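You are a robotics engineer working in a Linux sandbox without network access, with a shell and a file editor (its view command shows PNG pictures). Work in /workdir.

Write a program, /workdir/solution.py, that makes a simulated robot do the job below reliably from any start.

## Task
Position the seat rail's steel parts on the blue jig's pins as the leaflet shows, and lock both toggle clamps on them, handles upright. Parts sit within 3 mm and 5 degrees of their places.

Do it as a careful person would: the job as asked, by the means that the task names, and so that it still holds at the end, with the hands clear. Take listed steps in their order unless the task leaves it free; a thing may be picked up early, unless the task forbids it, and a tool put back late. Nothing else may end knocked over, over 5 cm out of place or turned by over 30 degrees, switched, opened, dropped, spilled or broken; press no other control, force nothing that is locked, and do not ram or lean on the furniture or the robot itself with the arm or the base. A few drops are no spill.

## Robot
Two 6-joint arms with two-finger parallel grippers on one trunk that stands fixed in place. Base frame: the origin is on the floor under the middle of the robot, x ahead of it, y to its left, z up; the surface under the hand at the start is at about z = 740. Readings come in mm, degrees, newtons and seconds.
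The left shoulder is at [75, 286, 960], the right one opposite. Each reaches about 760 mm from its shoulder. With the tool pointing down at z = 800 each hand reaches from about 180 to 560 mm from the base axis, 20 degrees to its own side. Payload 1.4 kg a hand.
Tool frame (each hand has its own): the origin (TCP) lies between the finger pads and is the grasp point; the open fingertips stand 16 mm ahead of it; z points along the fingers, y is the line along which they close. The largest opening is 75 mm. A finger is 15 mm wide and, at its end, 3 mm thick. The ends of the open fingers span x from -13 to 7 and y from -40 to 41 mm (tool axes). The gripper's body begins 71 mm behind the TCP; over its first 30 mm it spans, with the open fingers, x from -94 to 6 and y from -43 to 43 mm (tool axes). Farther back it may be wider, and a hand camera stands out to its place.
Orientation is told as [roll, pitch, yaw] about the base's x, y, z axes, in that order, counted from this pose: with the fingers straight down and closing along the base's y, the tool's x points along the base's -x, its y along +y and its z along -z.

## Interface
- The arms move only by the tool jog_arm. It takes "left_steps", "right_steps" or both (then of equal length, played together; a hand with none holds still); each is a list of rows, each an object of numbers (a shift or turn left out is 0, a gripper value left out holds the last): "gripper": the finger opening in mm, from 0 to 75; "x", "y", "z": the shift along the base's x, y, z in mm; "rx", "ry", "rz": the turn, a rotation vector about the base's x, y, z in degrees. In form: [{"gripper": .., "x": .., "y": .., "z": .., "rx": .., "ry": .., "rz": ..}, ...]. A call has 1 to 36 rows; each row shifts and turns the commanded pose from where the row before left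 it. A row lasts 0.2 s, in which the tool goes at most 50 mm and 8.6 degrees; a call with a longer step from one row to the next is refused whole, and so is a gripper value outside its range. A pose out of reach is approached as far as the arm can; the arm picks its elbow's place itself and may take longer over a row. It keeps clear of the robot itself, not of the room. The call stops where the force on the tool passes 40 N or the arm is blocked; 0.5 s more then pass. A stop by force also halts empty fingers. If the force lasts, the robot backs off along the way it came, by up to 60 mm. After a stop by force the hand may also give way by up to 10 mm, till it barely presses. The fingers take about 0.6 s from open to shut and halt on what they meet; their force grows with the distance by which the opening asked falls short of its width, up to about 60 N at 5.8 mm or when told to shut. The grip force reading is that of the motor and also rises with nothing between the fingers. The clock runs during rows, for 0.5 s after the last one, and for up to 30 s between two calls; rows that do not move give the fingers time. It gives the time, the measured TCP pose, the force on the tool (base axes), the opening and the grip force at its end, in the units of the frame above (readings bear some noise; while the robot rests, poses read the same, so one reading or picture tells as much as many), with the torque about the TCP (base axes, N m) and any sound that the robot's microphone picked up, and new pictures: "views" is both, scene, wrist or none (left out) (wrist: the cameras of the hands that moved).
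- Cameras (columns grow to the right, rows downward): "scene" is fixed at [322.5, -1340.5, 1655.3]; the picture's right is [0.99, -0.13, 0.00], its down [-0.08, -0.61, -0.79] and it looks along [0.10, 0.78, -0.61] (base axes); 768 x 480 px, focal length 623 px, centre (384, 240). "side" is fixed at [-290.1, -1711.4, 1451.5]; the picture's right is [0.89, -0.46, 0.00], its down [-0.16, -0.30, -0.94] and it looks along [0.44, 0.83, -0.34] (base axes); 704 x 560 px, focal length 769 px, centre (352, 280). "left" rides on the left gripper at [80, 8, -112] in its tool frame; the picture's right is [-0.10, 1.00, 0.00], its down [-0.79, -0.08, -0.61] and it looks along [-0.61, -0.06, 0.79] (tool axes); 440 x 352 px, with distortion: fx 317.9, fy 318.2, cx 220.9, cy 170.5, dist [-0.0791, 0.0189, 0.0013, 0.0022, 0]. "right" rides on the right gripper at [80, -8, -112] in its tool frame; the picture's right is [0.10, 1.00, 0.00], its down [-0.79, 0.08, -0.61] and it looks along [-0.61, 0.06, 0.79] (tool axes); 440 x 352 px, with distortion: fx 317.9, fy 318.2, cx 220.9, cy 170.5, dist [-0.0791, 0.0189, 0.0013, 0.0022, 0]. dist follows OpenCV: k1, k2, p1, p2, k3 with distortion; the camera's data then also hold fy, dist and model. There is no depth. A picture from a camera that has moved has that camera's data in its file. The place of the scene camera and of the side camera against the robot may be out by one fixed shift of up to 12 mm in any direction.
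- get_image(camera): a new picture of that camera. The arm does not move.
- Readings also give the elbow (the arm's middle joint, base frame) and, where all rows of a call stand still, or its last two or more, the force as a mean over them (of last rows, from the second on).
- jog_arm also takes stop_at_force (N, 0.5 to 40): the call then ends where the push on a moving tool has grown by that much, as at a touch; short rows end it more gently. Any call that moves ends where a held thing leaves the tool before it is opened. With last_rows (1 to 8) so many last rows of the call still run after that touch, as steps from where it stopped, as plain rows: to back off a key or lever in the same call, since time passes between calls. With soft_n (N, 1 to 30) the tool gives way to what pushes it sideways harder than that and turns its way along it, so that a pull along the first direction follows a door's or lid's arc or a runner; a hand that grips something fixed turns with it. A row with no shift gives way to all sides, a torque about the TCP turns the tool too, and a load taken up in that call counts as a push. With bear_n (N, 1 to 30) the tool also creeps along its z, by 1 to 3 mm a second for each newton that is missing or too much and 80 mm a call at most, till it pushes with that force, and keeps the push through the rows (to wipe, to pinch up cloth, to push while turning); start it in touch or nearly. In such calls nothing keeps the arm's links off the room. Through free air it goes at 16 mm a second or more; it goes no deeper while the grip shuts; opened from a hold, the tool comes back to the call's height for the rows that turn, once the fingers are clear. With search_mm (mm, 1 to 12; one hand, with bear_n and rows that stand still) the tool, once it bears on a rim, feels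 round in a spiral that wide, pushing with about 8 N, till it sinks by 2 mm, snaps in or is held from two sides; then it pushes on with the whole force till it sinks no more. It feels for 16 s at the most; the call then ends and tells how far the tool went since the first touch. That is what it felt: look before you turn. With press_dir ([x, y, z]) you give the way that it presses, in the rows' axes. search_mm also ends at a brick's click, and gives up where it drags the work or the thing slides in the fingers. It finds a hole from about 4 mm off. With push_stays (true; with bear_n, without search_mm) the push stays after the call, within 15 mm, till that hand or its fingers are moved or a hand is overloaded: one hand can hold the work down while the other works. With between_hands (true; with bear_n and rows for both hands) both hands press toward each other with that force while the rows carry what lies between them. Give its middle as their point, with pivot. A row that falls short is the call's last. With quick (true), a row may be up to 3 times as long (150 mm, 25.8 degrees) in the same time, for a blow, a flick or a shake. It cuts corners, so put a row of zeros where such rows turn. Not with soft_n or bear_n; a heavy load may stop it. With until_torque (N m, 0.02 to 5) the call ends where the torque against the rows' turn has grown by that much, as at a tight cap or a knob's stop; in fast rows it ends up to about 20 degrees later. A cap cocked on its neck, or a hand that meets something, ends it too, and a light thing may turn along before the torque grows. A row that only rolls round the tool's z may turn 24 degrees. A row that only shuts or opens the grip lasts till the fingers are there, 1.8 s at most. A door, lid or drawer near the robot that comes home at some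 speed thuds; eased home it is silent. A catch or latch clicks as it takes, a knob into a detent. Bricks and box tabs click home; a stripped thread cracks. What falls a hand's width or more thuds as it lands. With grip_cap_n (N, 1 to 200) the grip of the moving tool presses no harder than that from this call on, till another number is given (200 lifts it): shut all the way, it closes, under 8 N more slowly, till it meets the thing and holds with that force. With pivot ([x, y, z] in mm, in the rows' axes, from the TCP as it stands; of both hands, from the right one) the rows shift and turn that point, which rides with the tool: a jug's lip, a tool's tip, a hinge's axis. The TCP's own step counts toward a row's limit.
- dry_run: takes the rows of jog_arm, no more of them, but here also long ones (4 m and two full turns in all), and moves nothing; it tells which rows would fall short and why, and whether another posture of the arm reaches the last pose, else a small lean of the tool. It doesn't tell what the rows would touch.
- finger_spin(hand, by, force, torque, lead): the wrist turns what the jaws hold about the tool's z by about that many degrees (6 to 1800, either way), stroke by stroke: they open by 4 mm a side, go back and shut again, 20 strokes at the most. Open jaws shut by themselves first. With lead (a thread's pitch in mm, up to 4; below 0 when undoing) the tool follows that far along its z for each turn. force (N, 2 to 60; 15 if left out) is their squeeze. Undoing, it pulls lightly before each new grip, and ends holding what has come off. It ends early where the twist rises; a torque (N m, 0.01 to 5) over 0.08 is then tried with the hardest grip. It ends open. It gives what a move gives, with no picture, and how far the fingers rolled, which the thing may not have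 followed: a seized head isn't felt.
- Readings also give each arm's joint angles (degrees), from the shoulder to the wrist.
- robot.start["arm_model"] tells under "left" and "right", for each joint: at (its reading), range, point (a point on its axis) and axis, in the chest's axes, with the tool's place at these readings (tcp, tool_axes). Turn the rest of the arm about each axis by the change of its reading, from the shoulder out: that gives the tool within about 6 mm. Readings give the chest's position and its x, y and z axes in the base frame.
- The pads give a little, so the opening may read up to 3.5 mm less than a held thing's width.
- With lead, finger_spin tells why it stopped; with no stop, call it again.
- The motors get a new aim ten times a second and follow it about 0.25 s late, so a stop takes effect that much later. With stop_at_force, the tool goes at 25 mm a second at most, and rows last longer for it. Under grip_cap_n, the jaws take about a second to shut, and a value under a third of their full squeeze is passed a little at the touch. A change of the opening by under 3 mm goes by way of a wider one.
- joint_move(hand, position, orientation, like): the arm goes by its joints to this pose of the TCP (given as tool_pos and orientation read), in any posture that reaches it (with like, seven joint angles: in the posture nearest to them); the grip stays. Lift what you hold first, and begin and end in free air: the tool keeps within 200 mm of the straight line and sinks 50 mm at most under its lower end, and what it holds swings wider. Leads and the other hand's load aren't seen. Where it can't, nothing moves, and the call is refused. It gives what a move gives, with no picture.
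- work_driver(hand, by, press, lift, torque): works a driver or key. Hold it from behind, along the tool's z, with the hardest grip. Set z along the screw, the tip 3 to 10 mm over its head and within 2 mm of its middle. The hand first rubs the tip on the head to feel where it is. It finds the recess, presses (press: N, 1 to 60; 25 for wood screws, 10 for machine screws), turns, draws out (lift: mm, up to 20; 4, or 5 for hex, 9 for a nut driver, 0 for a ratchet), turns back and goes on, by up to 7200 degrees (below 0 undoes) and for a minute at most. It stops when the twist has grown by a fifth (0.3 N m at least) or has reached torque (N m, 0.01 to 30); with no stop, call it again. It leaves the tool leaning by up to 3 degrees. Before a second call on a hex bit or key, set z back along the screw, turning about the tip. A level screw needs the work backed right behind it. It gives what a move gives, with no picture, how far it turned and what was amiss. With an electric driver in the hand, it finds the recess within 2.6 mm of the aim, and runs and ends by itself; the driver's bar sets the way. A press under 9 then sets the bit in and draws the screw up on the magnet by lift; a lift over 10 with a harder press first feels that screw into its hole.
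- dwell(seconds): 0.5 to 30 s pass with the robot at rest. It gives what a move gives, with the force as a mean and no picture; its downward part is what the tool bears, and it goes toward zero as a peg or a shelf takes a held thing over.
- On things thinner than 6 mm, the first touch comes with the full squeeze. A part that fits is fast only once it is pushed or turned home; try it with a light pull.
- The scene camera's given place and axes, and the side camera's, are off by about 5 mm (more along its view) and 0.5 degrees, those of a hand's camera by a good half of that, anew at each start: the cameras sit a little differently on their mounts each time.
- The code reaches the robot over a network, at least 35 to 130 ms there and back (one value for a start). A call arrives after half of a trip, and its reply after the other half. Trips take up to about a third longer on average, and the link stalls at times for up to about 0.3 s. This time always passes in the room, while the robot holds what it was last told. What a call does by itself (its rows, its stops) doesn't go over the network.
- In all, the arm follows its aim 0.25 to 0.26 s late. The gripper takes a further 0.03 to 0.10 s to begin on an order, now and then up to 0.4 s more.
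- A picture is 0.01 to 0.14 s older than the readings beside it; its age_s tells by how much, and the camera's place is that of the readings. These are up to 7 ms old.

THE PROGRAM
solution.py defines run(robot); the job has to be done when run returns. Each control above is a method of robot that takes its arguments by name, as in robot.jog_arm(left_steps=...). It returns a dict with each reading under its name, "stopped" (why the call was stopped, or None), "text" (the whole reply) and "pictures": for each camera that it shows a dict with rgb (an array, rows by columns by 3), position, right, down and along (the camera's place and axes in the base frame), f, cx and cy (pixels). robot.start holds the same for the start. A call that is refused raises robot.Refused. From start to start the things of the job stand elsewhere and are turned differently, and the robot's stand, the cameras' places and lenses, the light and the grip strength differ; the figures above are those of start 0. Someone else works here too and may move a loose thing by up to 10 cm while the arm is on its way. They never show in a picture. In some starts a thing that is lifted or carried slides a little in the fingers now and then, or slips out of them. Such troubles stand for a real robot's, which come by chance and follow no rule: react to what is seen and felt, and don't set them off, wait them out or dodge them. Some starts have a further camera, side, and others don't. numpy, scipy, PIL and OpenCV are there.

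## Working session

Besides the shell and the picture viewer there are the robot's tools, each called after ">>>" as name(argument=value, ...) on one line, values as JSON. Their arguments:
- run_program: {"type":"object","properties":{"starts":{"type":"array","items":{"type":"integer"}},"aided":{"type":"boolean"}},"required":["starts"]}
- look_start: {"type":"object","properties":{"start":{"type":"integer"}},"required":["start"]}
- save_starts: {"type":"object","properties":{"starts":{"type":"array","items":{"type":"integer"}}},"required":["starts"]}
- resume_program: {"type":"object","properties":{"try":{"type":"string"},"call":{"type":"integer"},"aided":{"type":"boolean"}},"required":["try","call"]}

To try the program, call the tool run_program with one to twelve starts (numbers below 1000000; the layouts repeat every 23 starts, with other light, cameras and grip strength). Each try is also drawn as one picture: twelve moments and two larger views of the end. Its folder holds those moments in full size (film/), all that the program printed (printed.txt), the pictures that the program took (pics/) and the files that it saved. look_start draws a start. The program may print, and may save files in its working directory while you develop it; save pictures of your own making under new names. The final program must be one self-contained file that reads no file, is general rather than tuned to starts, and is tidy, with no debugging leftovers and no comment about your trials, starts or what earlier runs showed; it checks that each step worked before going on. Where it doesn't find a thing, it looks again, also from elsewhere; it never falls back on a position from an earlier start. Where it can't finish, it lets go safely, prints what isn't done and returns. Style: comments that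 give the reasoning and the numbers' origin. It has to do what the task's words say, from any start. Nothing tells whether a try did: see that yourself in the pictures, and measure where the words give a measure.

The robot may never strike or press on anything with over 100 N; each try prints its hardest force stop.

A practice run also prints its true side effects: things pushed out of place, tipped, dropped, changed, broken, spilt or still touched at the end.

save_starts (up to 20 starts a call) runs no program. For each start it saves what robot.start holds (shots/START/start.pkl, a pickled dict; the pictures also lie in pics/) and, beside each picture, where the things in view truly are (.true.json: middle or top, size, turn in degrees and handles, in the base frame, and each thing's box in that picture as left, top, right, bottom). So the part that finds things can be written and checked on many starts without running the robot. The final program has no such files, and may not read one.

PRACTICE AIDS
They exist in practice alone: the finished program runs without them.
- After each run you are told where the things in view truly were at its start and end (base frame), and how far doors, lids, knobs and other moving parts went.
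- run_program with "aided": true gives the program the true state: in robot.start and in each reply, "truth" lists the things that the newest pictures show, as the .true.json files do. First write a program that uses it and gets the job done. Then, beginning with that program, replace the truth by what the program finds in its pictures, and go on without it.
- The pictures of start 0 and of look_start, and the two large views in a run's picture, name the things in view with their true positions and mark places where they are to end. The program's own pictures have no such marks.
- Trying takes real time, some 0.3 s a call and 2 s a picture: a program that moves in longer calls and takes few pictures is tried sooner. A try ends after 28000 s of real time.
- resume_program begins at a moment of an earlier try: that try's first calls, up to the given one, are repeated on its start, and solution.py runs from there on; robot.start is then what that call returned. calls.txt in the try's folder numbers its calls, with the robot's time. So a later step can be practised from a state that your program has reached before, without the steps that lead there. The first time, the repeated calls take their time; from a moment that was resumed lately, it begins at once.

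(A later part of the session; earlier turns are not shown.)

```bash
cd /workdir; cat src/p8*.py
```

```text
# -------------------------------------------------------------------------- planning

BLOCKED = 1000.0  # the cost of what can't be done; the farther from possible, the more is added


def ranked(options):
    """The possible ones of some (cost, ...) tuples, cheapest first."""
    return sorted((option for option in options if option[0] < BLOCKED), key=lambda option: option[0])


class Grip:
    """One way to hold a part: the tool's pose in the part's frame, and the jaws' openings."""

    def __init__(self, tool, width):
        self.pose, self.width, self.cost = tool, width, 0.0
        self.coming, self.way = tool, UP  # the pose before the jaws close, and the way out from there
        # To come, to hold and to leave. A width below 0 means that the jaws spread to hold.
        self.wide, self.shut, self.free = abs(width + 14), 0 if width > 0 else 75, abs(width + 7)

    @classmethod
    def shaped(cls, kind, pinch, turn, pitch, skew=0.0, lean=0.0, slant=0.0, higher=0.0):
        """A pinch of a part in one of its turns, pitched about the closing axis and coming at a slant between the pads."""
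        spot, axis, width, _ = pinch
        at, askew = turn @ pose(rz(axis), spot), pose(rz(skew) @ rx(lean))
        # However it is pitched, a fingertip's lower corner stays at the spot's height.
        tool = pose(ry(-pitch) @ DOWN, (0, 0, higher + HALF_TIP * abs(math.sin(math.radians(pitch))))) @ shift(*-FINGERTIP)
        grip = cls(at @ tool, width)
        grip.coming, grip.way = at @ askew @ tool, (at @ askew)[:3, :3] @ ry(slant) @ UP
        # Pitched fingers hold a long part at a corner only, about which its weight can swing it.
        grip.cost = ((pitch / (12 if kind.body.radius > 100 else 30)) ** 2 + (kind.weight * spot[1] / 70) ** 2
                     + (width != kind.pinches[0][2]) + abs(skew) / 6 + abs(lean) / 3 + abs(slant) / 20 + higher)
        return grip

    def like(self, other):
        """Whether two grips are within some 20 degrees of each other."""
        return np.abs(self.pose - other.pose)[:3, :3].max() < 0.36

    def fits(self, kind):
        """Whether the hand keeps off the part, with the jaws set to pass it by 3 mm a side."""
        def clear(tool, gap):
            return clearance(kind.body, inv(tool), hand_balls(gap)) > 0.5

        for width in self.width + np.array([14, 22, 32, 44, 58]):
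            if width * self.width > 0 and width <= 75 and clear(self.coming, abs(width - 6)):
                self.wide = abs(width)
                return clear(self.coming, self.wide) and clear(self.pose, self.free)
        return False


def pinchings(kind):
    """Each pinch in each of the part's symmetric turns, with the hand either way round."""
    found = {}
    for (spot, axis, width, skew), turn, flip in itertools.product(kind.pinches, kind.turns, (0, 180)):
        found.setdefault(tuple((turn @ pose(rz(axis + flip), spot)).round(2).flat), ((spot, axis + flip, width, skew), turn))
    return list(found.values())


GRIPS = {kind: [grip for pinching in pinchings(kind) for pitch in range(-30, 51, 10) if (grip := Grip.shaped(kind, *pinching, pitch)).fits(kind)]
         for kind, _ in STEPS}


class Space:
    """The obstacles for one arm. For plans, the other arm is taken to be parked, as it will be."""

    FAR = 60.0  # no distance beyond this matters
    LEVERS = np.radians([600, 600, 480, 280, 220, 150])  # mm that a degree of each joint moves the hand at most
    RAISED = np.array([10.0, 90.0, 65.0, 90.0])  # joints 2 to 5 with the hand high over the table and drawn in
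    PARKED = np.array([-25.0, -9.0, 98.0, 86.0, 90.0, 0.0])  # beside the shoulder, the fingertips 280 mm over the table

    def __init__(self, room, hand, skip=(), plan=True, slack=0.0):
        """slack: how much of the usual room to spare (mm, and degrees at the joints) a plan may have lost since it was made."""
        self.belief, self.hand, self.slack = room.belief, hand, slack
        solids = room.solids(skip=[room.held(hand), *skip]) + [(SHELF, np.eye(4))]
        if not room.jig.known:  # stay over anything as tall as the clamps
            solids.append((Body([box(160, 900, -900, 900, TABLE_Z, TABLE_Z + 190)]), np.eye(4)))
        if not room.leaflet.known:  # and out of the far half of the table
            solids.append((Body([box(520, 900, -900, 900, TABLE_Z, TABLE_Z + 280)]), np.eye(4)))
        self.solids = [(body, inv(T), carry(T, body.middle)) for body, T in solids]
        other = HANDS[hand == HANDS[0]]
        q = self.PARKED if plan else self.belief.q[other]
        self.other = np.vstack([carry_balls(self.belief.tool(other, q), ROUGH_BALLS), link_balls(other, q)])

    def gaps(self, q, cloud):
        """The distances of the hand's cloud, and of the forearm, from each obstacle near them."""
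        links, points = link_balls(self.hand, q), carry(self.belief.tool(self.hand, q), cloud[:, :3])
        arms = np.vstack([self.other, links[:12]])
        gaps = [(cdist(points, arms[:, :3]) - arms[:, 3] - cloud[:, 3:]).min(), (points[:, 2] - cloud[:, 3]).min() - TABLE_Z]
        points, radii = np.vstack([points, links[12:, :3]]), np.concatenate([cloud[:, 3], links[12:, 3]])
        low, high = (points - radii[:, None]).min(0), (points + radii[:, None]).max(0)
        for body, into, middle in self.solids:
            if np.linalg.norm(middle - middle.clip(low, high)) < body.radius + self.FAR:
                local = carry(into, points)
                near = np.linalg.norm(local - local.clip(body.low, body.high), axis=1) - radii < self.FAR
                gaps.append((body.distance(local[near]) - radii[near]).min(initial=self.FAR))
        return np.minimum(gaps, self.FAR)

    def cost(self, poses, cloud, margin=1.0):
        """How awkward it is to have the tool at these poses."""
        joints = []
        for T in poses:
            joints.append(self.belief.joints(self.hand, T))
            if leeway(joints[-1]) < 1 - self.slack:
                return BLOCKED + self.FAR - leeway(joints[-1])
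        worst = 0.0
        for q in joints:
            gaps = self.gaps(q, cloud)
            if gaps.min() < margin - self.slack:
                return BLOCKED + margin - gaps.min()
            worst = max(worst, 4 * np.exp(-gaps / 4).sum() + 3 * math.exp(-leeway(q) / 5))
        return worst

    def route(self, goal, cloud, margin):
        """A short chain of joint waypoints that keeps a margin, or as much of it as its ends have."""
        start, tool = self.belief.q[self.hand], lambda q: self.belief.tool(self.hand, q)
        ends = [(tool(q), self.gaps(q, cloud).min()) for q in (start, goal)]
        nodes = [start, goal]
        for near, far in ((start, goal), (goal, start)):
            # Waypoints straight above each end, beside it, and ones that are also drawn in and partly turned.
            steps = [(0, 0, 35), (0, 0, 80), (0, 0, 130)] + [rz(angle) @ (90, 0, 15) for angle in range(0, 360, 45)]
            nodes += [inverse(self.hand, shift(*step) @ forward(self.hand, near)).clip(JOINT_MIN, JOINT_MAX) for step in steps]
            for up, drawn, rolled, swung in RANDOM.random((20, 4)) ** (1, 1.5, 2, 3):
                q = inverse(self.hand, shift(z=180 * up) @ forward(self.hand, near))
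                q[1:5] += (self.RAISED - q[1:5]) * drawn
                q[[0, 5]] += (far - q)[[0, 5]] * (swung, rolled)
                nodes.append(q.clip(JOINT_MIN, JOINT_MAX))

        def spare(q):
            T = tool(q)
            return self.gaps(q, cloud).min() - min(margin, *(gap - 2 + 0.2 * apart(T, end) for end, gap in ends))

        @functools.cache
        def clear(i, j):
            length, done = np.abs(nodes[j] - nodes[i]) @ self.LEVERS, 0.0
            while done < length and (room := spare(nodes[i] + (nodes[j] - nodes[i]) * done / length)) >= 0:
                done += max(room, 10)
            return done >= length

        # Legs are tested only when the shortest chain needs them. Each costs 80 mm extra, for its halt.
        nodes = np.array(nodes[:2] + [q for q in nodes[2:] if spare(q) > 0])
        lengths = 80 + cdist(nodes * self.LEVERS, nodes * self.LEVERS)
        for _ in range(150):
            onward, chain = dijkstra(lengths, indices=1, return_predecessors=True)[1], [0]
            if onward[0] < 0:
                break
            while chain[-1] != 1:
                chain.append(onward[chain[-1]])
            blocked = next((leg for leg in sorted(map(sorted, zip(chain, chain[1:]))) if not clear(*leg)), None)
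            if blocked is None:
                return list(nodes[chain[1:]])
            lengths[blocked, blocked[::-1]] = 0
        return None


class Planner:
    """Chooses grips, places to set a part down on the way, and places to look from."""

    DETOUR = 6.0  # setting a part down and taking it anew is worth it only to avoid a very tight or stretched move
    TIGHT = 8.0  # a grip that costs more has under 2 mm or 2 degrees to spare, or is far from plain
    SPACING = 15.0  # between a part that is set down and its neighbours
    SPOTS = np.array([lying(*spot) for spot in RANDOM.uniform((200, -560, 0), (640, 560, 360), (12000, 3))])

    def __init__(self, room):
        self.room, self.belief = room, room.belief

    def pose_of(self, place):
        return self.room.place(place.jig) @ place.pose

    def rise(self, T):
        """How far a part at T is lifted straight up: clear of the pins' tips on the jig, else clear of its neighbours."""
        local = inv(self.room.place(self.room.jig)) @ T
        on_jig = np.all(np.abs(local[:2, 3]) < JIG.body.high[:2])
        return max(35.0, LONG_TIP + 18 - local[2, 3]) if on_jig else 35.0

    def stance(self, space, kind, T, grip, taking):
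        """The cost of taking or leaving a part at T with a grip, with the way out from there."""
        tool, way = (grip.coming, grip.way) if taking else (grip.pose, UP)
        frames = [T @ shift(*way * height) for height in np.linspace(0, self.rise(T), int(self.rise(T) / 17) + 1)]
        cost = space.cost([frame @ tool for frame in frames], hand_balls(grip.wide if taking else grip.free))
        if cost < BLOCKED and way[2] < 0.99:  # at a slant, the part itself may meet something
            cost = max(cost, space.cost([frame @ tool for frame in frames[1:]], balls(carry(inv(tool), kind.skin), 0)))
        return cost

    def odd_grips(self, spaces, kind, T):
        """For a part that is far off or hemmed in: grips that come askew, leaning or at a slant, bred from random ones."""
        choices = [(hand, *pinching) for hand in HANDS for pinching in pinchings(kind)]

        def trial(choice, genes):
            (hand, pinch, turn), genes = choice, genes.clip(-1, 1)
            grip = Grip.shaped(kind, pinch, turn, *(genes * (45, pinch[3], pinch[3] / 2, 60, 2) + (9, 0, 0, 0, 2)))
            spare = leeway(self.belief.joints(hand, T @ grip.coming))
            if spare < 1:
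                return BLOCKED + Space.FAR - spare, choice, genes, grip
            cost = self.stance(spaces[hand], kind, T, grip, True) if grip.fits(kind) else 2 * BLOCKED
            return cost + grip.cost * (1 if cost < BLOCKED else 0.1), choice, genes, grip

        # Each choice keeps its own best, so that a near miss doesn't crowd out the others.
        best = [min((trial(choice, RANDOM.uniform(-1, 1, 5)) for _ in range(40)), key=lambda entry: entry[0]) for choice in choices]
        for kept, stride in ((12, 0.5), (8, 0.4), (5, 0.25), (3, 0.15), (3, 0.08)):
            best = sorted(best, key=lambda entry: entry[0])[:kept]
            for k, _ in itertools.product(range(len(best)), range(40)):
                _, choice, genes, _ = best[k]
                best[k] = min(best[k], trial(choice, genes + RANDOM.normal(0, stride, 5) * (RANDOM.random(5) < 0.5)), key=lambda entry: entry[0])
        return [(cost, choice[0], grip) for cost, choice, _, grip in ranked(best)]

    def next_move(self, parts):
        """The best next move toward getting one of these parts onto the jig: (cost, part, hand, grip, place)."""
        room = self.room
        for odd in (False, True):
            moves = ranked(move for part in parts for move in self.moves(part, odd))
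            if moves:
                return moves[0]
        # Other loose parts may be in the way. Then one of them is laid aside first.
        for part in [part for part in parts if part.parent not in HANDS]:
            others = [other for other in room.loose() if other is not part]
            for _, _, _, grip, place in self.moves(part, True, ignore=others):
                there, hand = self.pose_of(place), hand_balls(grip.wide)
                needed = np.vstack([carry_balls(room.place(part) @ grip.coming, hand), carry_balls(there @ grip.pose, hand),
                                    balls(carry(there, part.kind.skin), self.SPACING - 5)])
                for other in others:
                    if clearance(other.kind.body, room.place(other), needed) < 5:
                        for move in self.moves(other, True, aside=needed):
                            return move
        raise Setback(f"no way to move the {parts[0].kind.name} is within reach")

    def moves(self, part, odd, ignore=(), aside=None):
        """The best move of a part, if it has one: to its place, or else, or if it is to go aside from a cloud, on the table."""
        room, kind, here = self.room, part.kind, self.room.place(part)
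        spaces = {hand: Space(room, hand, skip=[part, *ignore]) for hand in HANDS}
        plain = [(hand, grip) for hand in HANDS for grip in GRIPS[kind]]
        if part.parent in HANDS:
            starts = [(0.0, part.parent, Grip(inv(here) @ self.belief.tool(part.parent), part.grip.width))]
        else:
            starts = ranked((grip.cost + self.stance(spaces[hand], kind, here, grip, True), hand, grip) for hand, grip in plain)
            if not (starts and starts[0][0] < self.TIGHT):
                starts = ranked(starts + self.odd_grips(spaces, kind, here)) if odd else []
            # What has failed once may well fail again.
            starts = ranked((cost + 2 * sum(hand == used and grip.like(old) for used, old in part.tried), hand, grip) for cost, hand, grip in starts)
        if not starts:
            return []

        def finish(hand, grip, turns):
            goals = [Place(place.pose @ turn, place.jig, place.through) for place in room.vacant(kind) for turn in turns]
            return min(((self.stance(spaces[hand], kind, self.pose_of(goal), grip, False), goal) for goal in goals), key=lambda end: end[0])

        # The plain grips come in each of the part's symmetric turns, so one turn of a place will do for them.
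        ends = {(hand, grip): finish(hand, grip, kind.turns[:1]) for hand, grip in plain}
        options, to_go = [], np.array([cost for cost, _ in ends.values()])
        for cost, hand, grip in starts if aside is None else []:
            more, goal = ends.get((hand, grip)) or finish(hand, grip, kind.turns)
            options.append((cost + more, hand, grip, goal))
        if not any(option[0] < starts[0][0] + self.DETOUR + to_go.min() for option in options):
            options += self.detours(part, spaces, starts, plain, to_go, *self.free_spots(part, ignore, aside))
        return [(cost, part, *rest) for cost, *rest in ranked(options)[:1]]

    def detours(self, part, spaces, starts, plain, ends, spots, crowding):
        """A move to a spot on the table from which other grips, by way of one more spot at most, get the part to its place."""
        kind, here, grips = part.kind, self.room.place(part), [start[1:] for start in starts] + plain
        # The cost of each grip at each spot is guessed from its reach, and worked out when the best chain needs it.
        spare = np.array([leeway(inverse(hand, spots @ grip.pose)) for hand, grip in grips])
        table, exact = np.where(spare > 0, 3 + 6 * np.exp(-spare.clip(0) / 8), BLOCKED), np.zeros(spare.shape, bool)
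        first, own = (np.array(costs)[:, None] for costs in ([start[0] for start in starts], [grip.cost for _, grip in plain]))
        halt = self.DETOUR * (1 + 2 * crowding) + np.linalg.norm(spots[:, :3, 3] - here[:3, 3], axis=1) / 300
        for rounds in range(400 if len(spots) else 0):
            guess = table + ~exact * (rounds / 100)  # ever less hope in the untried
            lay, take = guess[:len(starts)] + halt, guess[len(starts):]
            last = own + take + ends[:, None]
            second = take + halt + last.min(0)
            onward = own + take + np.minimum(ends, second.min(1))[:, None]
            total = first + lay + onward.min(0)
            start, spot = np.unravel_index(total.argmin(), total.shape)
            if total[start, spot] >= BLOCKED:
                break
            k = onward[:, spot].argmin()
            chain = [(start, spot), (len(starts) + k, spot)]
            if second[k].min() < ends[k]:
                chain += [(len(starts) + k, second[k].argmin()), (len(starts) + last[:, second[k].argmin()].argmin(), second[k].argmin())]
            link = next((link for link in chain if not exact[link]), None)
            if link is None:
                return [(total[start, spot], *grips[start], Place(spots[spot]))]
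            hand, grip = grips[link[0]]
            table[link], exact[link] = self.stance(spaces[hand], kind, spots[link[1]], grip, link[0] >= len(starts)), True
        return []

    def free_spots(self, part, ignore, aside):
        """Poses on the table that are clear of a cloud and of all but the ignored things, and how many of those lie on each."""
        room, body = self.room, part.kind.body
        skin, spots = part.kind.skin[::3], self.SPOTS
        # A part may overhang the known table a little.
        corners = (inv(room.place(room.jig)) @ spots @ np.c_[0.5 * box(*np.c_[body.low, body.high].flat), np.ones(8)].T)[:, :2]
        spots = spots[((corners > room.ground[0, :, None]) & (corners < room.ground[1, :, None])).all((1, 2))]

        def touch(other, T):
            local = inv(T) @ spots
            near = other.distance(local[:, :3, 3]) < body.radius + 2 * self.SPACING
            points = local[near, :3] @ np.c_[skin, np.ones(len(skin))].T
            near[near] = [other.distance(cloud.T).min() < self.SPACING for cloud in points]
            return near

        for solid in room.solids(skip=[part, *ignore]):
            spots = spots[~touch(*solid)]
        spots = spots[:1500]
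        if aside is not None:
            spots = spots[[clearance(body, spot, aside) > self.SPACING for spot in spots]]
        return spots, sum(touch(other.kind.body, room.place(other)) for other in ignore)

    def swing(self, clamp, axle):
        """How to take a clamp's handle and swing it up: (hand, the tool's pose on the axle for each angle of the handle)."""
        now, options = self.room.angle(clamp, axle), []
        at_axle = self.room.place(self.room.jig) @ axle
        spaces, cloud = {hand: Space(self.room, hand, skip=[clamp]) for hand in HANDS}, hand_balls(HANDLE + 14)

        def tool(angle, roll, pitch):
            return pose(rx(-angle)) @ shift(z=HANDLE_AT) @ pose(rz(roll) @ ry(-pitch) @ DOWN) @ shift(*-PINCH)

        def cost(hand, angle, roll, pitch):
            T = at_axle @ tool(angle, roll, pitch)
            if leeway(inverse(hand, T)) < -8 or clearance(CLAMP.body, inv(tool(0, roll, pitch)), cloud) < 3:
                return BLOCKED
            return spaces[hand].cost([T @ shift(z=-back) for back in (0, 40)], cloud, 8)

        # The pads let the round handle turn about their closing axis, but not gladly: the less, the better.
        for hand, roll in itertools.product(HANDS, range(0, 360, 15)):
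            firsts, lasts = (ranked((cost(hand, angle, roll, pitch), pitch) for pitch in range(-100, 101, 10)) for angle in (now, 0))
            options += [(a + b + ((first - last) / 50) ** 2, hand, roll, first, last) for a, first in firsts for b, last in lasts]
        for _, hand, roll, first, last in ranked(options):
            def arc(angle):
                return tool(angle, roll, np.interp(angle, (0, max(now, 1)), (last, first)))

            if spaces[hand].cost([at_axle @ arc(angle) for angle in np.linspace(-5, now, 9)], cloud, 8) < BLOCKED:
                return hand, arc
        raise Setback("a clamp's handle is out of reach")

    def viewpoints(self, hand, thing, R, distance, margin):
        """Joints that show a thing, with the tool about that far off and turned about as R."""
        room, space, cloud = self.room, Space(self.room, hand), hand_balls(75)
        here, others = room.place(thing), room.solids(skip=[thing])
        for spread in np.linspace(0, 1.5, 150):
            turned = twist(np.r_[0, 0, 0, RANDOM.normal(0, spread, 3) * (20, 20, 50)])[:3, :3] @ R
            # The free part of the picture, beyond the fingers, lies about a ray 23 degrees from the tool's axis.
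            ahead = distance + 100 * spread * RANDOM.random()
            T = pose(turned, carry(here, thing.kind.centre) - turned @ (min(0, 33 - 0.42 * ahead), 0, ahead))
            if space.cost([T], cloud, margin) < BLOCKED:
                C = inv(T @ MOUNT[hand])
                if Trace(room.lenses[hand], thing.kind, C @ here, [(body, C @ S) for body, S in others]).share > 0.45:
                    yield self.belief.joints(hand, T)

    def lookouts(self, wanted, hands, margin):
        """Poses of either hand, best first, by how much of the wanted cells they show: (hand, joints)."""
        room, options = self.room, []
        for body, T in room.solids(skip=[part for part in room.parts if part.sightings < 2]):
            wanted = wanted * np.where(body.distance(carry(inv(T), room.CELLS + (0, 0, 5))) < 10, 1e-3, 1)
        cells, wanted = room.CELLS[wanted > 0.02 * wanted.max()], wanted[wanted > 0.02 * wanted.max()]
        for hand in hands:
            space, view = Space(room, hand), room.lenses[hand]
            for _ in range(120):
                point = cells[RANDOM.choice(len(cells), p=wanted / wanted.sum())]
                heading = math.degrees(math.atan2(point[1] + 300 * SIDE[hand], point[0] - 60))
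                R = rz(heading + RANDOM.uniform(-110, 110)) @ ry(RANDOM.uniform(-35, 35)) @ DOWN
                T = pose(R, point - R @ (MOUNT[hand][:3, 3] + RANDOM.uniform(300, 480) * np.array([-0.4, 0, 0.92])))
                q = self.belief.joints(hand, T)
                if leeway(q) > 2 and space.gaps(q, hand_balls(75)).min() > margin:
                    C = T @ MOUNT[hand]
                    seen = carry(inv(C), cells)
                    # A cell counts if a part on it would be in view whole, and near enough to be told.
                    shown = np.all([view.shows(seen + step) for step in ((30, 30, 0), (-30, -30, 0), (30, -30, 0), (-30, 30, 0))], axis=0)
                    shown &= np.linalg.norm(seen, axis=1) < room.NEAR - 10
                    for body, into, _ in space.solids:
                        if body.radius > 150 and shown.any():
                            shown[shown] = ~body.hides(carry(into, C[:3, 3]), carry(into, cells[shown] + (0, 0, 5)))
                    effort = np.linalg.norm((q - self.belief.q[hand]) * Space.LEVERS)
                    options.append((wanted @ shown / (1 + effort / 2000), hand, q))
        return [option[1:] for option in sorted(options, key=lambda option: -option[0])]
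```

```bash
cd /workdir; cat src/p9*.py
```

```text
# ------------------------------------------------------------------------------- job

class Job:
    """The steps of the leaflet. One arm works at a time; the other waits drawn in, at its own side."""

    PATIENCE = 16  # moves and setbacks that one step of the leaflet may take
    ON_PINS, SET_DOWN = (0.5, 0.5, 0.3, 0.3, 0.3, 1.5), (2, 2, 0.3, 0.1, 0.1, 2)  # how far off a part may be when let go

    def __init__(self, robot):
        self.arms = {hand: Arm(robot, hand) for hand in HANDS}
        self.room = Room(robot, self.arms)
        self.belief, self.planner = self.room.belief, Planner(self.room)
        self.cameras = [camera for camera in robot.start["pictures"] if camera not in HANDS]
        self.way_out = {}  # for a hand that is down among the things, the pose to back off to
        self.locked = []
        for arm in self.arms.values():
            arm.on_move = self.belief.moved

    # ---- moving

    def margin(self, hand):
        """Room to keep on the way. An arm is some 30 mm off until the jig has been seen from it."""
        return 18.0 if self.room.jig_views[hand] >= 2 else 45.0

    def travel(self, hand, goal, gap=None):
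        """Go to these joint angles round all obstacles."""
        arm, part = self.arms[hand], self.room.held(hand)
        cloud = hand_balls(max(arm.gap, gap or 0))
        if part:
            cloud = np.vstack([cloud, balls(carry(inv(self.belief.tool(hand)) @ self.room.place(part), part.kind.skin), 0)])
        space = Space(self.room, hand, plan=False)
        path = space.route(goal, cloud, self.margin(hand)) or space.route(goal, cloud, self.margin(hand) / 2)
        if path is None:
            raise Setback(f"the {hand} arm has no clear way")
        self.way_out.pop(hand, None)
        arm.glide(path, 0.7 if part else 1.0, gap)
        if np.abs(arm.q - goal).max() > 5:
            raise Setback(f"the {hand} arm didn't get where it was sent")

    def park(self, hand):
        if np.abs(self.arms[hand].q - Space.PARKED).max() > 5:
            self.travel(hand, Space.PARKED, 75)

    def use(self, hand):
        self.park(HANDS[hand == HANDS[0]])

    def miss(self, hand, aim, spots):
        """How far some spots of the tool frame are from where the aim puts them: across, and too high."""
        error = carry(self.belief.tool(hand), spots) - carry(aim, spots)
        return np.linalg.norm(error[:, :2], axis=1).max(), error[:, 2].mean()

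    def slide(self, hand, aim):
        """Go straight and slowly, in pieces short enough for the joints' arcs not to matter."""
        start = self.belief.tool(hand)
        step = untwist(inv(start) @ aim)
        pieces = int(np.linalg.norm(step[:3]) / 28) + 1
        path = [self.belief.joints(hand, start @ twist(step * (k + 1) / pieces)) for k in range(pieces)]
        self.arms[hand].glide([q.clip(JOINT_MIN - 2, JOINT_MAX + 2) for q in path], 0.3)

    def creep(self, hand, aim):
        """Go straight in short steps that leave no force behind, so that a part on its pins doesn't jam."""
        start = self.belief.tool(hand)
        step = untwist(inv(start) @ aim)
        for share in np.linspace(0, 1, int(np.linalg.norm(step[:3]) / 10) + 2)[1:]:
            self.arms[hand].nudge(self.belief.joints(hand, start @ twist(step * share)).clip(JOINT_MIN - 2, JOINT_MAX + 2))

    def settle(self, hand, aim, spots, tolerance, free=True):
        """Shake the arm until the spots are within a tolerance of their aim. free: whether it is sure to touch nothing."""
        arm = self.arms[hand]
        for tries in range(5 if free else 3):
            arm.home_in(self.belief.joints(hand, aim)) if free else arm.nudge(self.belief.joints(hand, aim), shake=True)
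            across, high = self.miss(hand, aim, spots)
            if max(across, abs(high) / 1.5) < tolerance * (1 + 0.2 * tries):
                return
        raise Setback(f"the {hand} arm won't come to rest at its aim")

    def press(self, hand, aim, spots, tolerance):
        """Go down to an aim and tell how far above it the arm stays. Only a near miss gets a push, of some 1 N a mm."""
        for push in (0, 3, 6):
            self.arms[hand].nudge(self.belief.joints(hand, shift(z=-push) @ aim), shake=True)
            high = self.miss(hand, aim, spots)[1]
            if not tolerance < high < 5.5:
                break
        return high

    def look_at(self, hand, thing, R, distance, doubt=None):
        """Look at a thing from about that far along the tool's axis; from elsewhere if that doesn't show it."""
        thing.fit = None
        for tries in range(3):
            goals = list(itertools.islice(self.planner.viewpoints(hand, thing, R, distance + 30 * tries, self.margin(hand)), 1 + 8 * tries))
            if goals:
                self.travel(hand, goals[-1], 75)
                self.room.look(hand, {thing: doubt})
                if not thing.known or (thing.fit and thing.fit.share > 0.3):
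                    break
        return thing.known and thing.fit is not None

    def across(self, turn=0):
        """The tool's axes for a slanting view across the rail from the robot's side, which shows heights."""
        J = self.room.place(self.room.jig)
        return J[:3, :3] @ rz(turn + 180 * (J[0, 0] < 0)) @ ry(-20) @ DOWN

    # ---- finding

    def survey(self, needed):
        """Look round until every thing is found and each loose part has been seen plainly twice.

        The search is longer while a thing of the needed kinds is missing."""
        room = self.room
        lacking = lambda: [thing.kind.name for thing in room.missing() if thing.kind in (JIG, LEAFLET, *needed)]
        for looks in range(45):
            doubtful = [part for part in room.loose() if part.sightings < 2]
            raw = [hand for hand in HANDS if room.jig_views[hand] < 2]
            if not (room.missing() or doubtful or raw) or (looks >= 20 and not lacking()):
                break
            if looks % 10 == 0 and (looks or not room.jig.known):
                for hand in HANDS:
                    self.park(hand)
                room.unseen = np.maximum(room.unseen, 0.05)
                for camera in self.cameras:
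                    if room.missing():
                        room.look(camera)
            near = lambda thing, size: np.exp(-0.5 * np.square((room.CELLS - room.place(thing)[:3, 3]) / size).sum(1))
            if room.jig.known and raw:
                wanted, hands = near(room.jig, 60), raw[:1]
            else:
                wanted = room.unseen * bool(room.missing()) * (near(room.jig, 300) if room.jig.known else 1)
                wanted, hands = wanted + sum(near(part, 20) for part in doubtful) * max(wanted.max(), 0.01), HANDS
            for hand, goal in self.planner.lookouts(wanted, hands, max(map(self.margin, hands)) + 5)[:3]:
                try:
                    self.use(hand)
                    self.travel(hand, goal, 75)
                except Setback:
                    continue
                room.look(hand)
                break
        if lacking():
            raise LookupError("not found: " + ", ".join(lacking()))
        room.note_ground()

    # ---- loading

    def pick(self, part, hand, grip):
        room, belief, arm, kind = self.room, self.belief, self.arms[hand], part.kind
        aim = lambda height=0.0: room.place(part) @ shift(*grip.way * height) @ grip.coming
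        planned, tips = aim(), FINGERTIP[None]
        part.tried.append((hand, grip))
        self.use(hand)
        if not self.look_at(hand, part, planned[:3, :3], 90 + kind.body.high[2]) or apart(aim(), planned) > 20:
            raise Setback(f"the {kind.name} isn't where it was")
        if self.planner.stance(Space(room, hand, skip=[part], slack=1.0), kind, room.place(part), grip, True) >= BLOCKED:
            raise Setback(f"the {kind.name} lies otherwise than it seemed")
        rise = self.planner.rise(room.place(part))
        self.travel(hand, belief.joints(hand, aim(rise)), grip.wide)
        room.look(hand)
        if not (part.fit or room.screened(hand, part)) or apart(aim(), planned) > 20:
            raise Setback(f"the {kind.name} isn't where it was")
        self.way_out[hand] = aim(rise)
        self.settle(hand, aim(rise), tips, 2.0)
        self.slide(hand, aim(12))
        self.settle(hand, aim(), tips, 1.6, free=False)

        # The closing jaws centre the part and square it to the pads; the rest stays as it was.
        lay, on_pins, grasp = room.place(part), part.parent is room.jig, belief.tool(hand)
        lifted = lambda height: shift(*lay[:3, :3] @ grip.way * height) @ grasp
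        in_hand = inv(grip.pose @ twist(untwist(inv(aim()) @ grasp) * (1, 0, 1, 0, 1, 0)))
        askew = 0.4 * np.abs(untwist(inv(grip.pose) @ grip.coming)[3:])  # friction may leave some of it
        arm.grip(grip.shut)
        part.grip = grip
        belief.put(part, in_hand, np.r_[1.2, 0.8, 1.2, 2 + askew], parent=hand, pivot=shift(*FINGERTIP))
        if abs(arm.gap - abs(grip.width)) < 6:
            arm.load = kind.weight, carry(in_hand, kind.centre)
            (self.creep if on_pins else self.slide)(hand, lifted(rise))
            if self.in_fingers(part, hand) or room.screened(hand, part):
                return
            self.slide(hand, lifted(rise - 12 if on_pins else 4))
        arm.grip(grip.wide)
        belief.put(part, lay, kind.spread)
        raise Setback(f"the {kind.name} wasn't gripped well")

    def in_fingers(self, part, hand):
        """See how the part sits in the fingers: as it was, slid a little, or swung about the pads."""
        for doubt in (Room.SLID, 2.5 * Room.SLID, (6, 2, 6, 4, 30, 4)):
            self.room.look(hand, {part: doubt})
            if part.fit:
                return True
        return False

    def put(self, part, hand, place):
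        room, belief, arm, kind = self.room, self.belief, self.arms[hand], part.kind
        held = lambda: inv(belief.tool(hand)) @ room.place(part)
        aim = lambda height: shift(z=height) @ self.planner.pose_of(place) @ inv(held())
        holes = lambda: carry(held(), kind.holes)

        def check():
            if place.jig and not self.in_fingers(part, hand):
                raise Setback(f"the {kind.name} isn't seen in the fingers")
            grip = Grip(inv(held()), part.grip.width)
            if self.planner.stance(Space(room, hand, slack=2.0), kind, self.planner.pose_of(place), grip, False) >= BLOCKED:
                raise Setback(f"the {kind.name} sits in the fingers otherwise than planned")

        rise, hover = self.planner.rise(self.planner.pose_of(place)), place.through + 5
        self.travel(hand, belief.joints(hand, aim(rise)))
        if not place.jig:
            room.look(hand)
        check()
        self.way_out[hand] = aim(rise)
        self.settle(hand, aim(rise), holes(), 3.0)
        if place.jig:
            self.slide(hand, aim(hover + 2))
            check()
            self.settle(hand, aim(hover), holes(), 1.1)
        else:
            self.slide(hand, aim(hover + 6))
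        # Down in short steps: a part that has missed its pin holds the soft arm back.
        for height in [*np.arange(hover - 12, 3, -12), 0]:
            if self.press(hand, aim(height), holes(), 3.5 if height else 1.0) > (4.5 if place.jig else 10):
                raise Setback(f"the {kind.name} doesn't go down")
        arm.grip(part.grip.free)
        belief.put(part, place.pose, self.ON_PINS if place.jig else self.SET_DOWN, parent=place.jig)
        self.slide(hand, shift(z=rise) @ belief.tool(hand))

    def seated(self, part, hand, place):
        """Whether a part is seen within 2 mm and 4 degrees of a place: the task's limits, less what a fit may be off.

        Among the jig's many edges a fit may go astray, so one bad view can be outvoted by two good ones."""
        votes = 0
        for turn, doubt in ((0, 1), (40, 2), (-40, 2), (0, 3)):
            self.belief.put(part, place.pose, self.ON_PINS, parent=place.jig)
            seen = self.look_at(hand, part, self.across(turn), 110, doubt * np.array([1.5, 1.5, 3, 1.5, 1.5, 4]))
            error = untwist(inv(self.planner.pose_of(place)) @ self.room.place(part))
            votes += 1 if seen and np.linalg.norm(error[:3]) < 2 and np.linalg.norm(error[3:]) < 4 else -1
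            if votes > 0:
                # The pins hold it truer than a fit tells; from now on it helps to place the cameras.
                self.belief.put(part, place.pose, [0.4, 0.4, 0.2, 0.2, 0.2, 25 / part.kind.body.radius], parent=place.jig)
                return True
            if votes < -1 and seen:
                break
        if not seen:
            self.room.lose(part)
        return False

    def next_move_in_hand(self, part, kind):
        """A part that is left in the hand goes on to its place if it is of this kind and is seen, or else onto the table."""
        onward = part.kind is kind and self.in_fingers(part, part.parent)
        for move in self.planner.moves(part, False, aside=None if onward else np.zeros((0, 4))):
            return move
        raise Setback(f"no place to set the {part.kind.name} down is within reach")

    def load(self, kind):
        """Move one part a step on: onto one of this kind's places, or on the table where that helps."""
        room = self.room
        if part := next(filter(None, map(room.held, HANDS)), None):
            _, part, hand, _, place = self.next_move_in_hand(part, kind)
        else:
            self.survey([kind])
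            _, part, hand, grip, place = self.planner.next_move([part for part in room.parts if part.kind is kind and part not in room.loaded])
            self.pick(part, hand, grip)
        self.put(part, hand, place)
        if not place.jig:
            part.tried = []
            self.look_at(hand, part, self.belief.tool(hand)[:3, :3], 120)
        elif self.seated(part, hand, place):
            room.loaded[part] = min(room.places[kind], key=lambda other: apart(other.pose, place.pose))
        else:
            raise Setback(f"the {kind.name} doesn't sit right")

    # ---- clamping

    def upright(self, hand, clamp, axle):
        """Look at a clamp's handle, and tell whether it stands upright; its angle is seen to about 1 degree."""
        for turn, doubt in ((0, 2), (30, 8), (-30, 30)):
            if self.look_at(hand, clamp, self.across(turn), 130, (0, 0, 0, doubt, 0, 0)):
                return abs(self.room.angle(clamp, axle)) < 2.5
        raise Setback("a clamp's handle isn't seen")

    def lock(self, clamp, axle):
        """Pinch a clamp's handle, swing it up, push it home and see that it stays there."""
        room, belief = self.room, self.belief
        hand, arc = self.planner.swing(clamp, axle)
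        arm, aim = self.arms[hand], lambda angle: room.place(room.jig) @ axle @ arc(angle)
        self.use(hand)
        if not self.upright(hand, clamp, axle):
            now, tips = room.angle(clamp, axle), FINGERTIP[None]
            self.travel(hand, belief.joints(hand, aim(now) @ shift(z=-40)), HANDLE + 14)
            room.look(hand)
            self.way_out[hand] = aim(now) @ shift(z=-40)
            self.settle(hand, aim(now) @ shift(z=-40), tips, 2.5)
            self.slide(hand, aim(now))
            self.settle(hand, aim(now), tips, 1.5)
            arm.grip(HANDLE - 4)  # lightly, so that the handle can turn between the pads
            try:
                if arm.gap < HANDLE - 3:
                    raise Setback("the fingers missed a clamp's handle")
                # The toggle resists over its last 8 degrees. It is home when the pinch gets no farther at about
                # upright; each degree of command beyond that presses with some 4 N.
                for angle in np.r_[np.arange(now - 8, 8, -8), np.arange(4, -9, -2)]:
                    arm.nudge(belief.joints(hand, aim(angle)))
                    pinch = carry(inv(room.place(room.jig) @ axle) @ belief.tool(hand), PINCH)
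                    before, now = now, math.degrees(math.atan2(pinch[1], pinch[2]))
                    if now < 2 and now - angle > 2.5 and before - now < 0.8:
                        break
            finally:
                belief.put(clamp, axle @ pose(rx(-max(now, 0))), [0.3, 0.3, 0.3, 3, 0.2, 0.2], parent=room.jig)
                self.way_out[hand] = belief.tool(hand) @ shift(z=-40)
                arm.grip(HANDLE + 14)
            self.slide(hand, self.way_out[hand])
            if not self.upright(hand, clamp, axle):
                raise Setback("a clamp's handle isn't upright")
        self.locked.append(clamp)

    # ---- the whole

    def back_off(self):
        """After a setback, a hand that is down among the things goes out the way it came."""
        for hand, arm in self.arms.items():
            if not self.room.held(hand):
                arm.load = None
            if hand in self.way_out and apart(self.way_out[hand], self.belief.tool(hand)) > 5:
                self.creep(hand, self.way_out[hand])
            self.way_out.pop(hand, None)

    def insist(self, step, done):
        """Repeat a step until it is done, backing off after each setback."""
        troubled = False
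        for _ in range(self.PATIENCE):
            try:
                if troubled:
                    troubled = False
                    self.back_off()
                step()
            except Setback as setback:
                print("Trying again:", setback)
                troubled = True
                for part in filter(None, map(self.room.held, HANDS)) if isinstance(setback, Slip) else []:
                    self.room.lose(part)
            if done():
                return
        raise TimeoutError("too many setbacks")

    def work(self):
        for kind, _ in STEPS:
            if self.room.vacant(kind):
                self.insist(lambda: self.load(kind), lambda: not self.room.vacant(kind))
        for clamp, axle in zip(self.room.clamps, CLAMP_AXLES):
            self.insist(lambda: self.lock(clamp, axle), lambda: clamp in self.locked)

    def stand_clear(self):
        """Set down whatever is still held, and draw both arms in."""
        for part in filter(None, map(self.room.held, HANDS)):
            self.put(part, part.parent, self.next_move_in_hand(part, None)[-1])
        for hand in HANDS:
            self.park(hand)

    def undone(self):
        parts = [f"{kind.name} not in place" for kind, _ in STEPS for _ in self.room.vacant(kind)]
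        return parts + ["clamp not locked"] * (len(self.room.clamps) - len(self.locked))


def run(robot):
    job = Job(robot)
    resting = lambda: all(np.abs(arm.q - Space.PARKED).max() <= 5 for arm in job.arms.values())
    for task in (job.work, lambda: job.insist(job.stand_clear, resting)):
        try:
            task()
        except Exception as trouble:  # whatever stopped the work, the hands still have to let go and clear off
            print("Giving up:", trouble)
    print("Not done: " + ", ".join(job.undone()) if job.undone() else "All parts are on their pins and both clamps are locked.")
```

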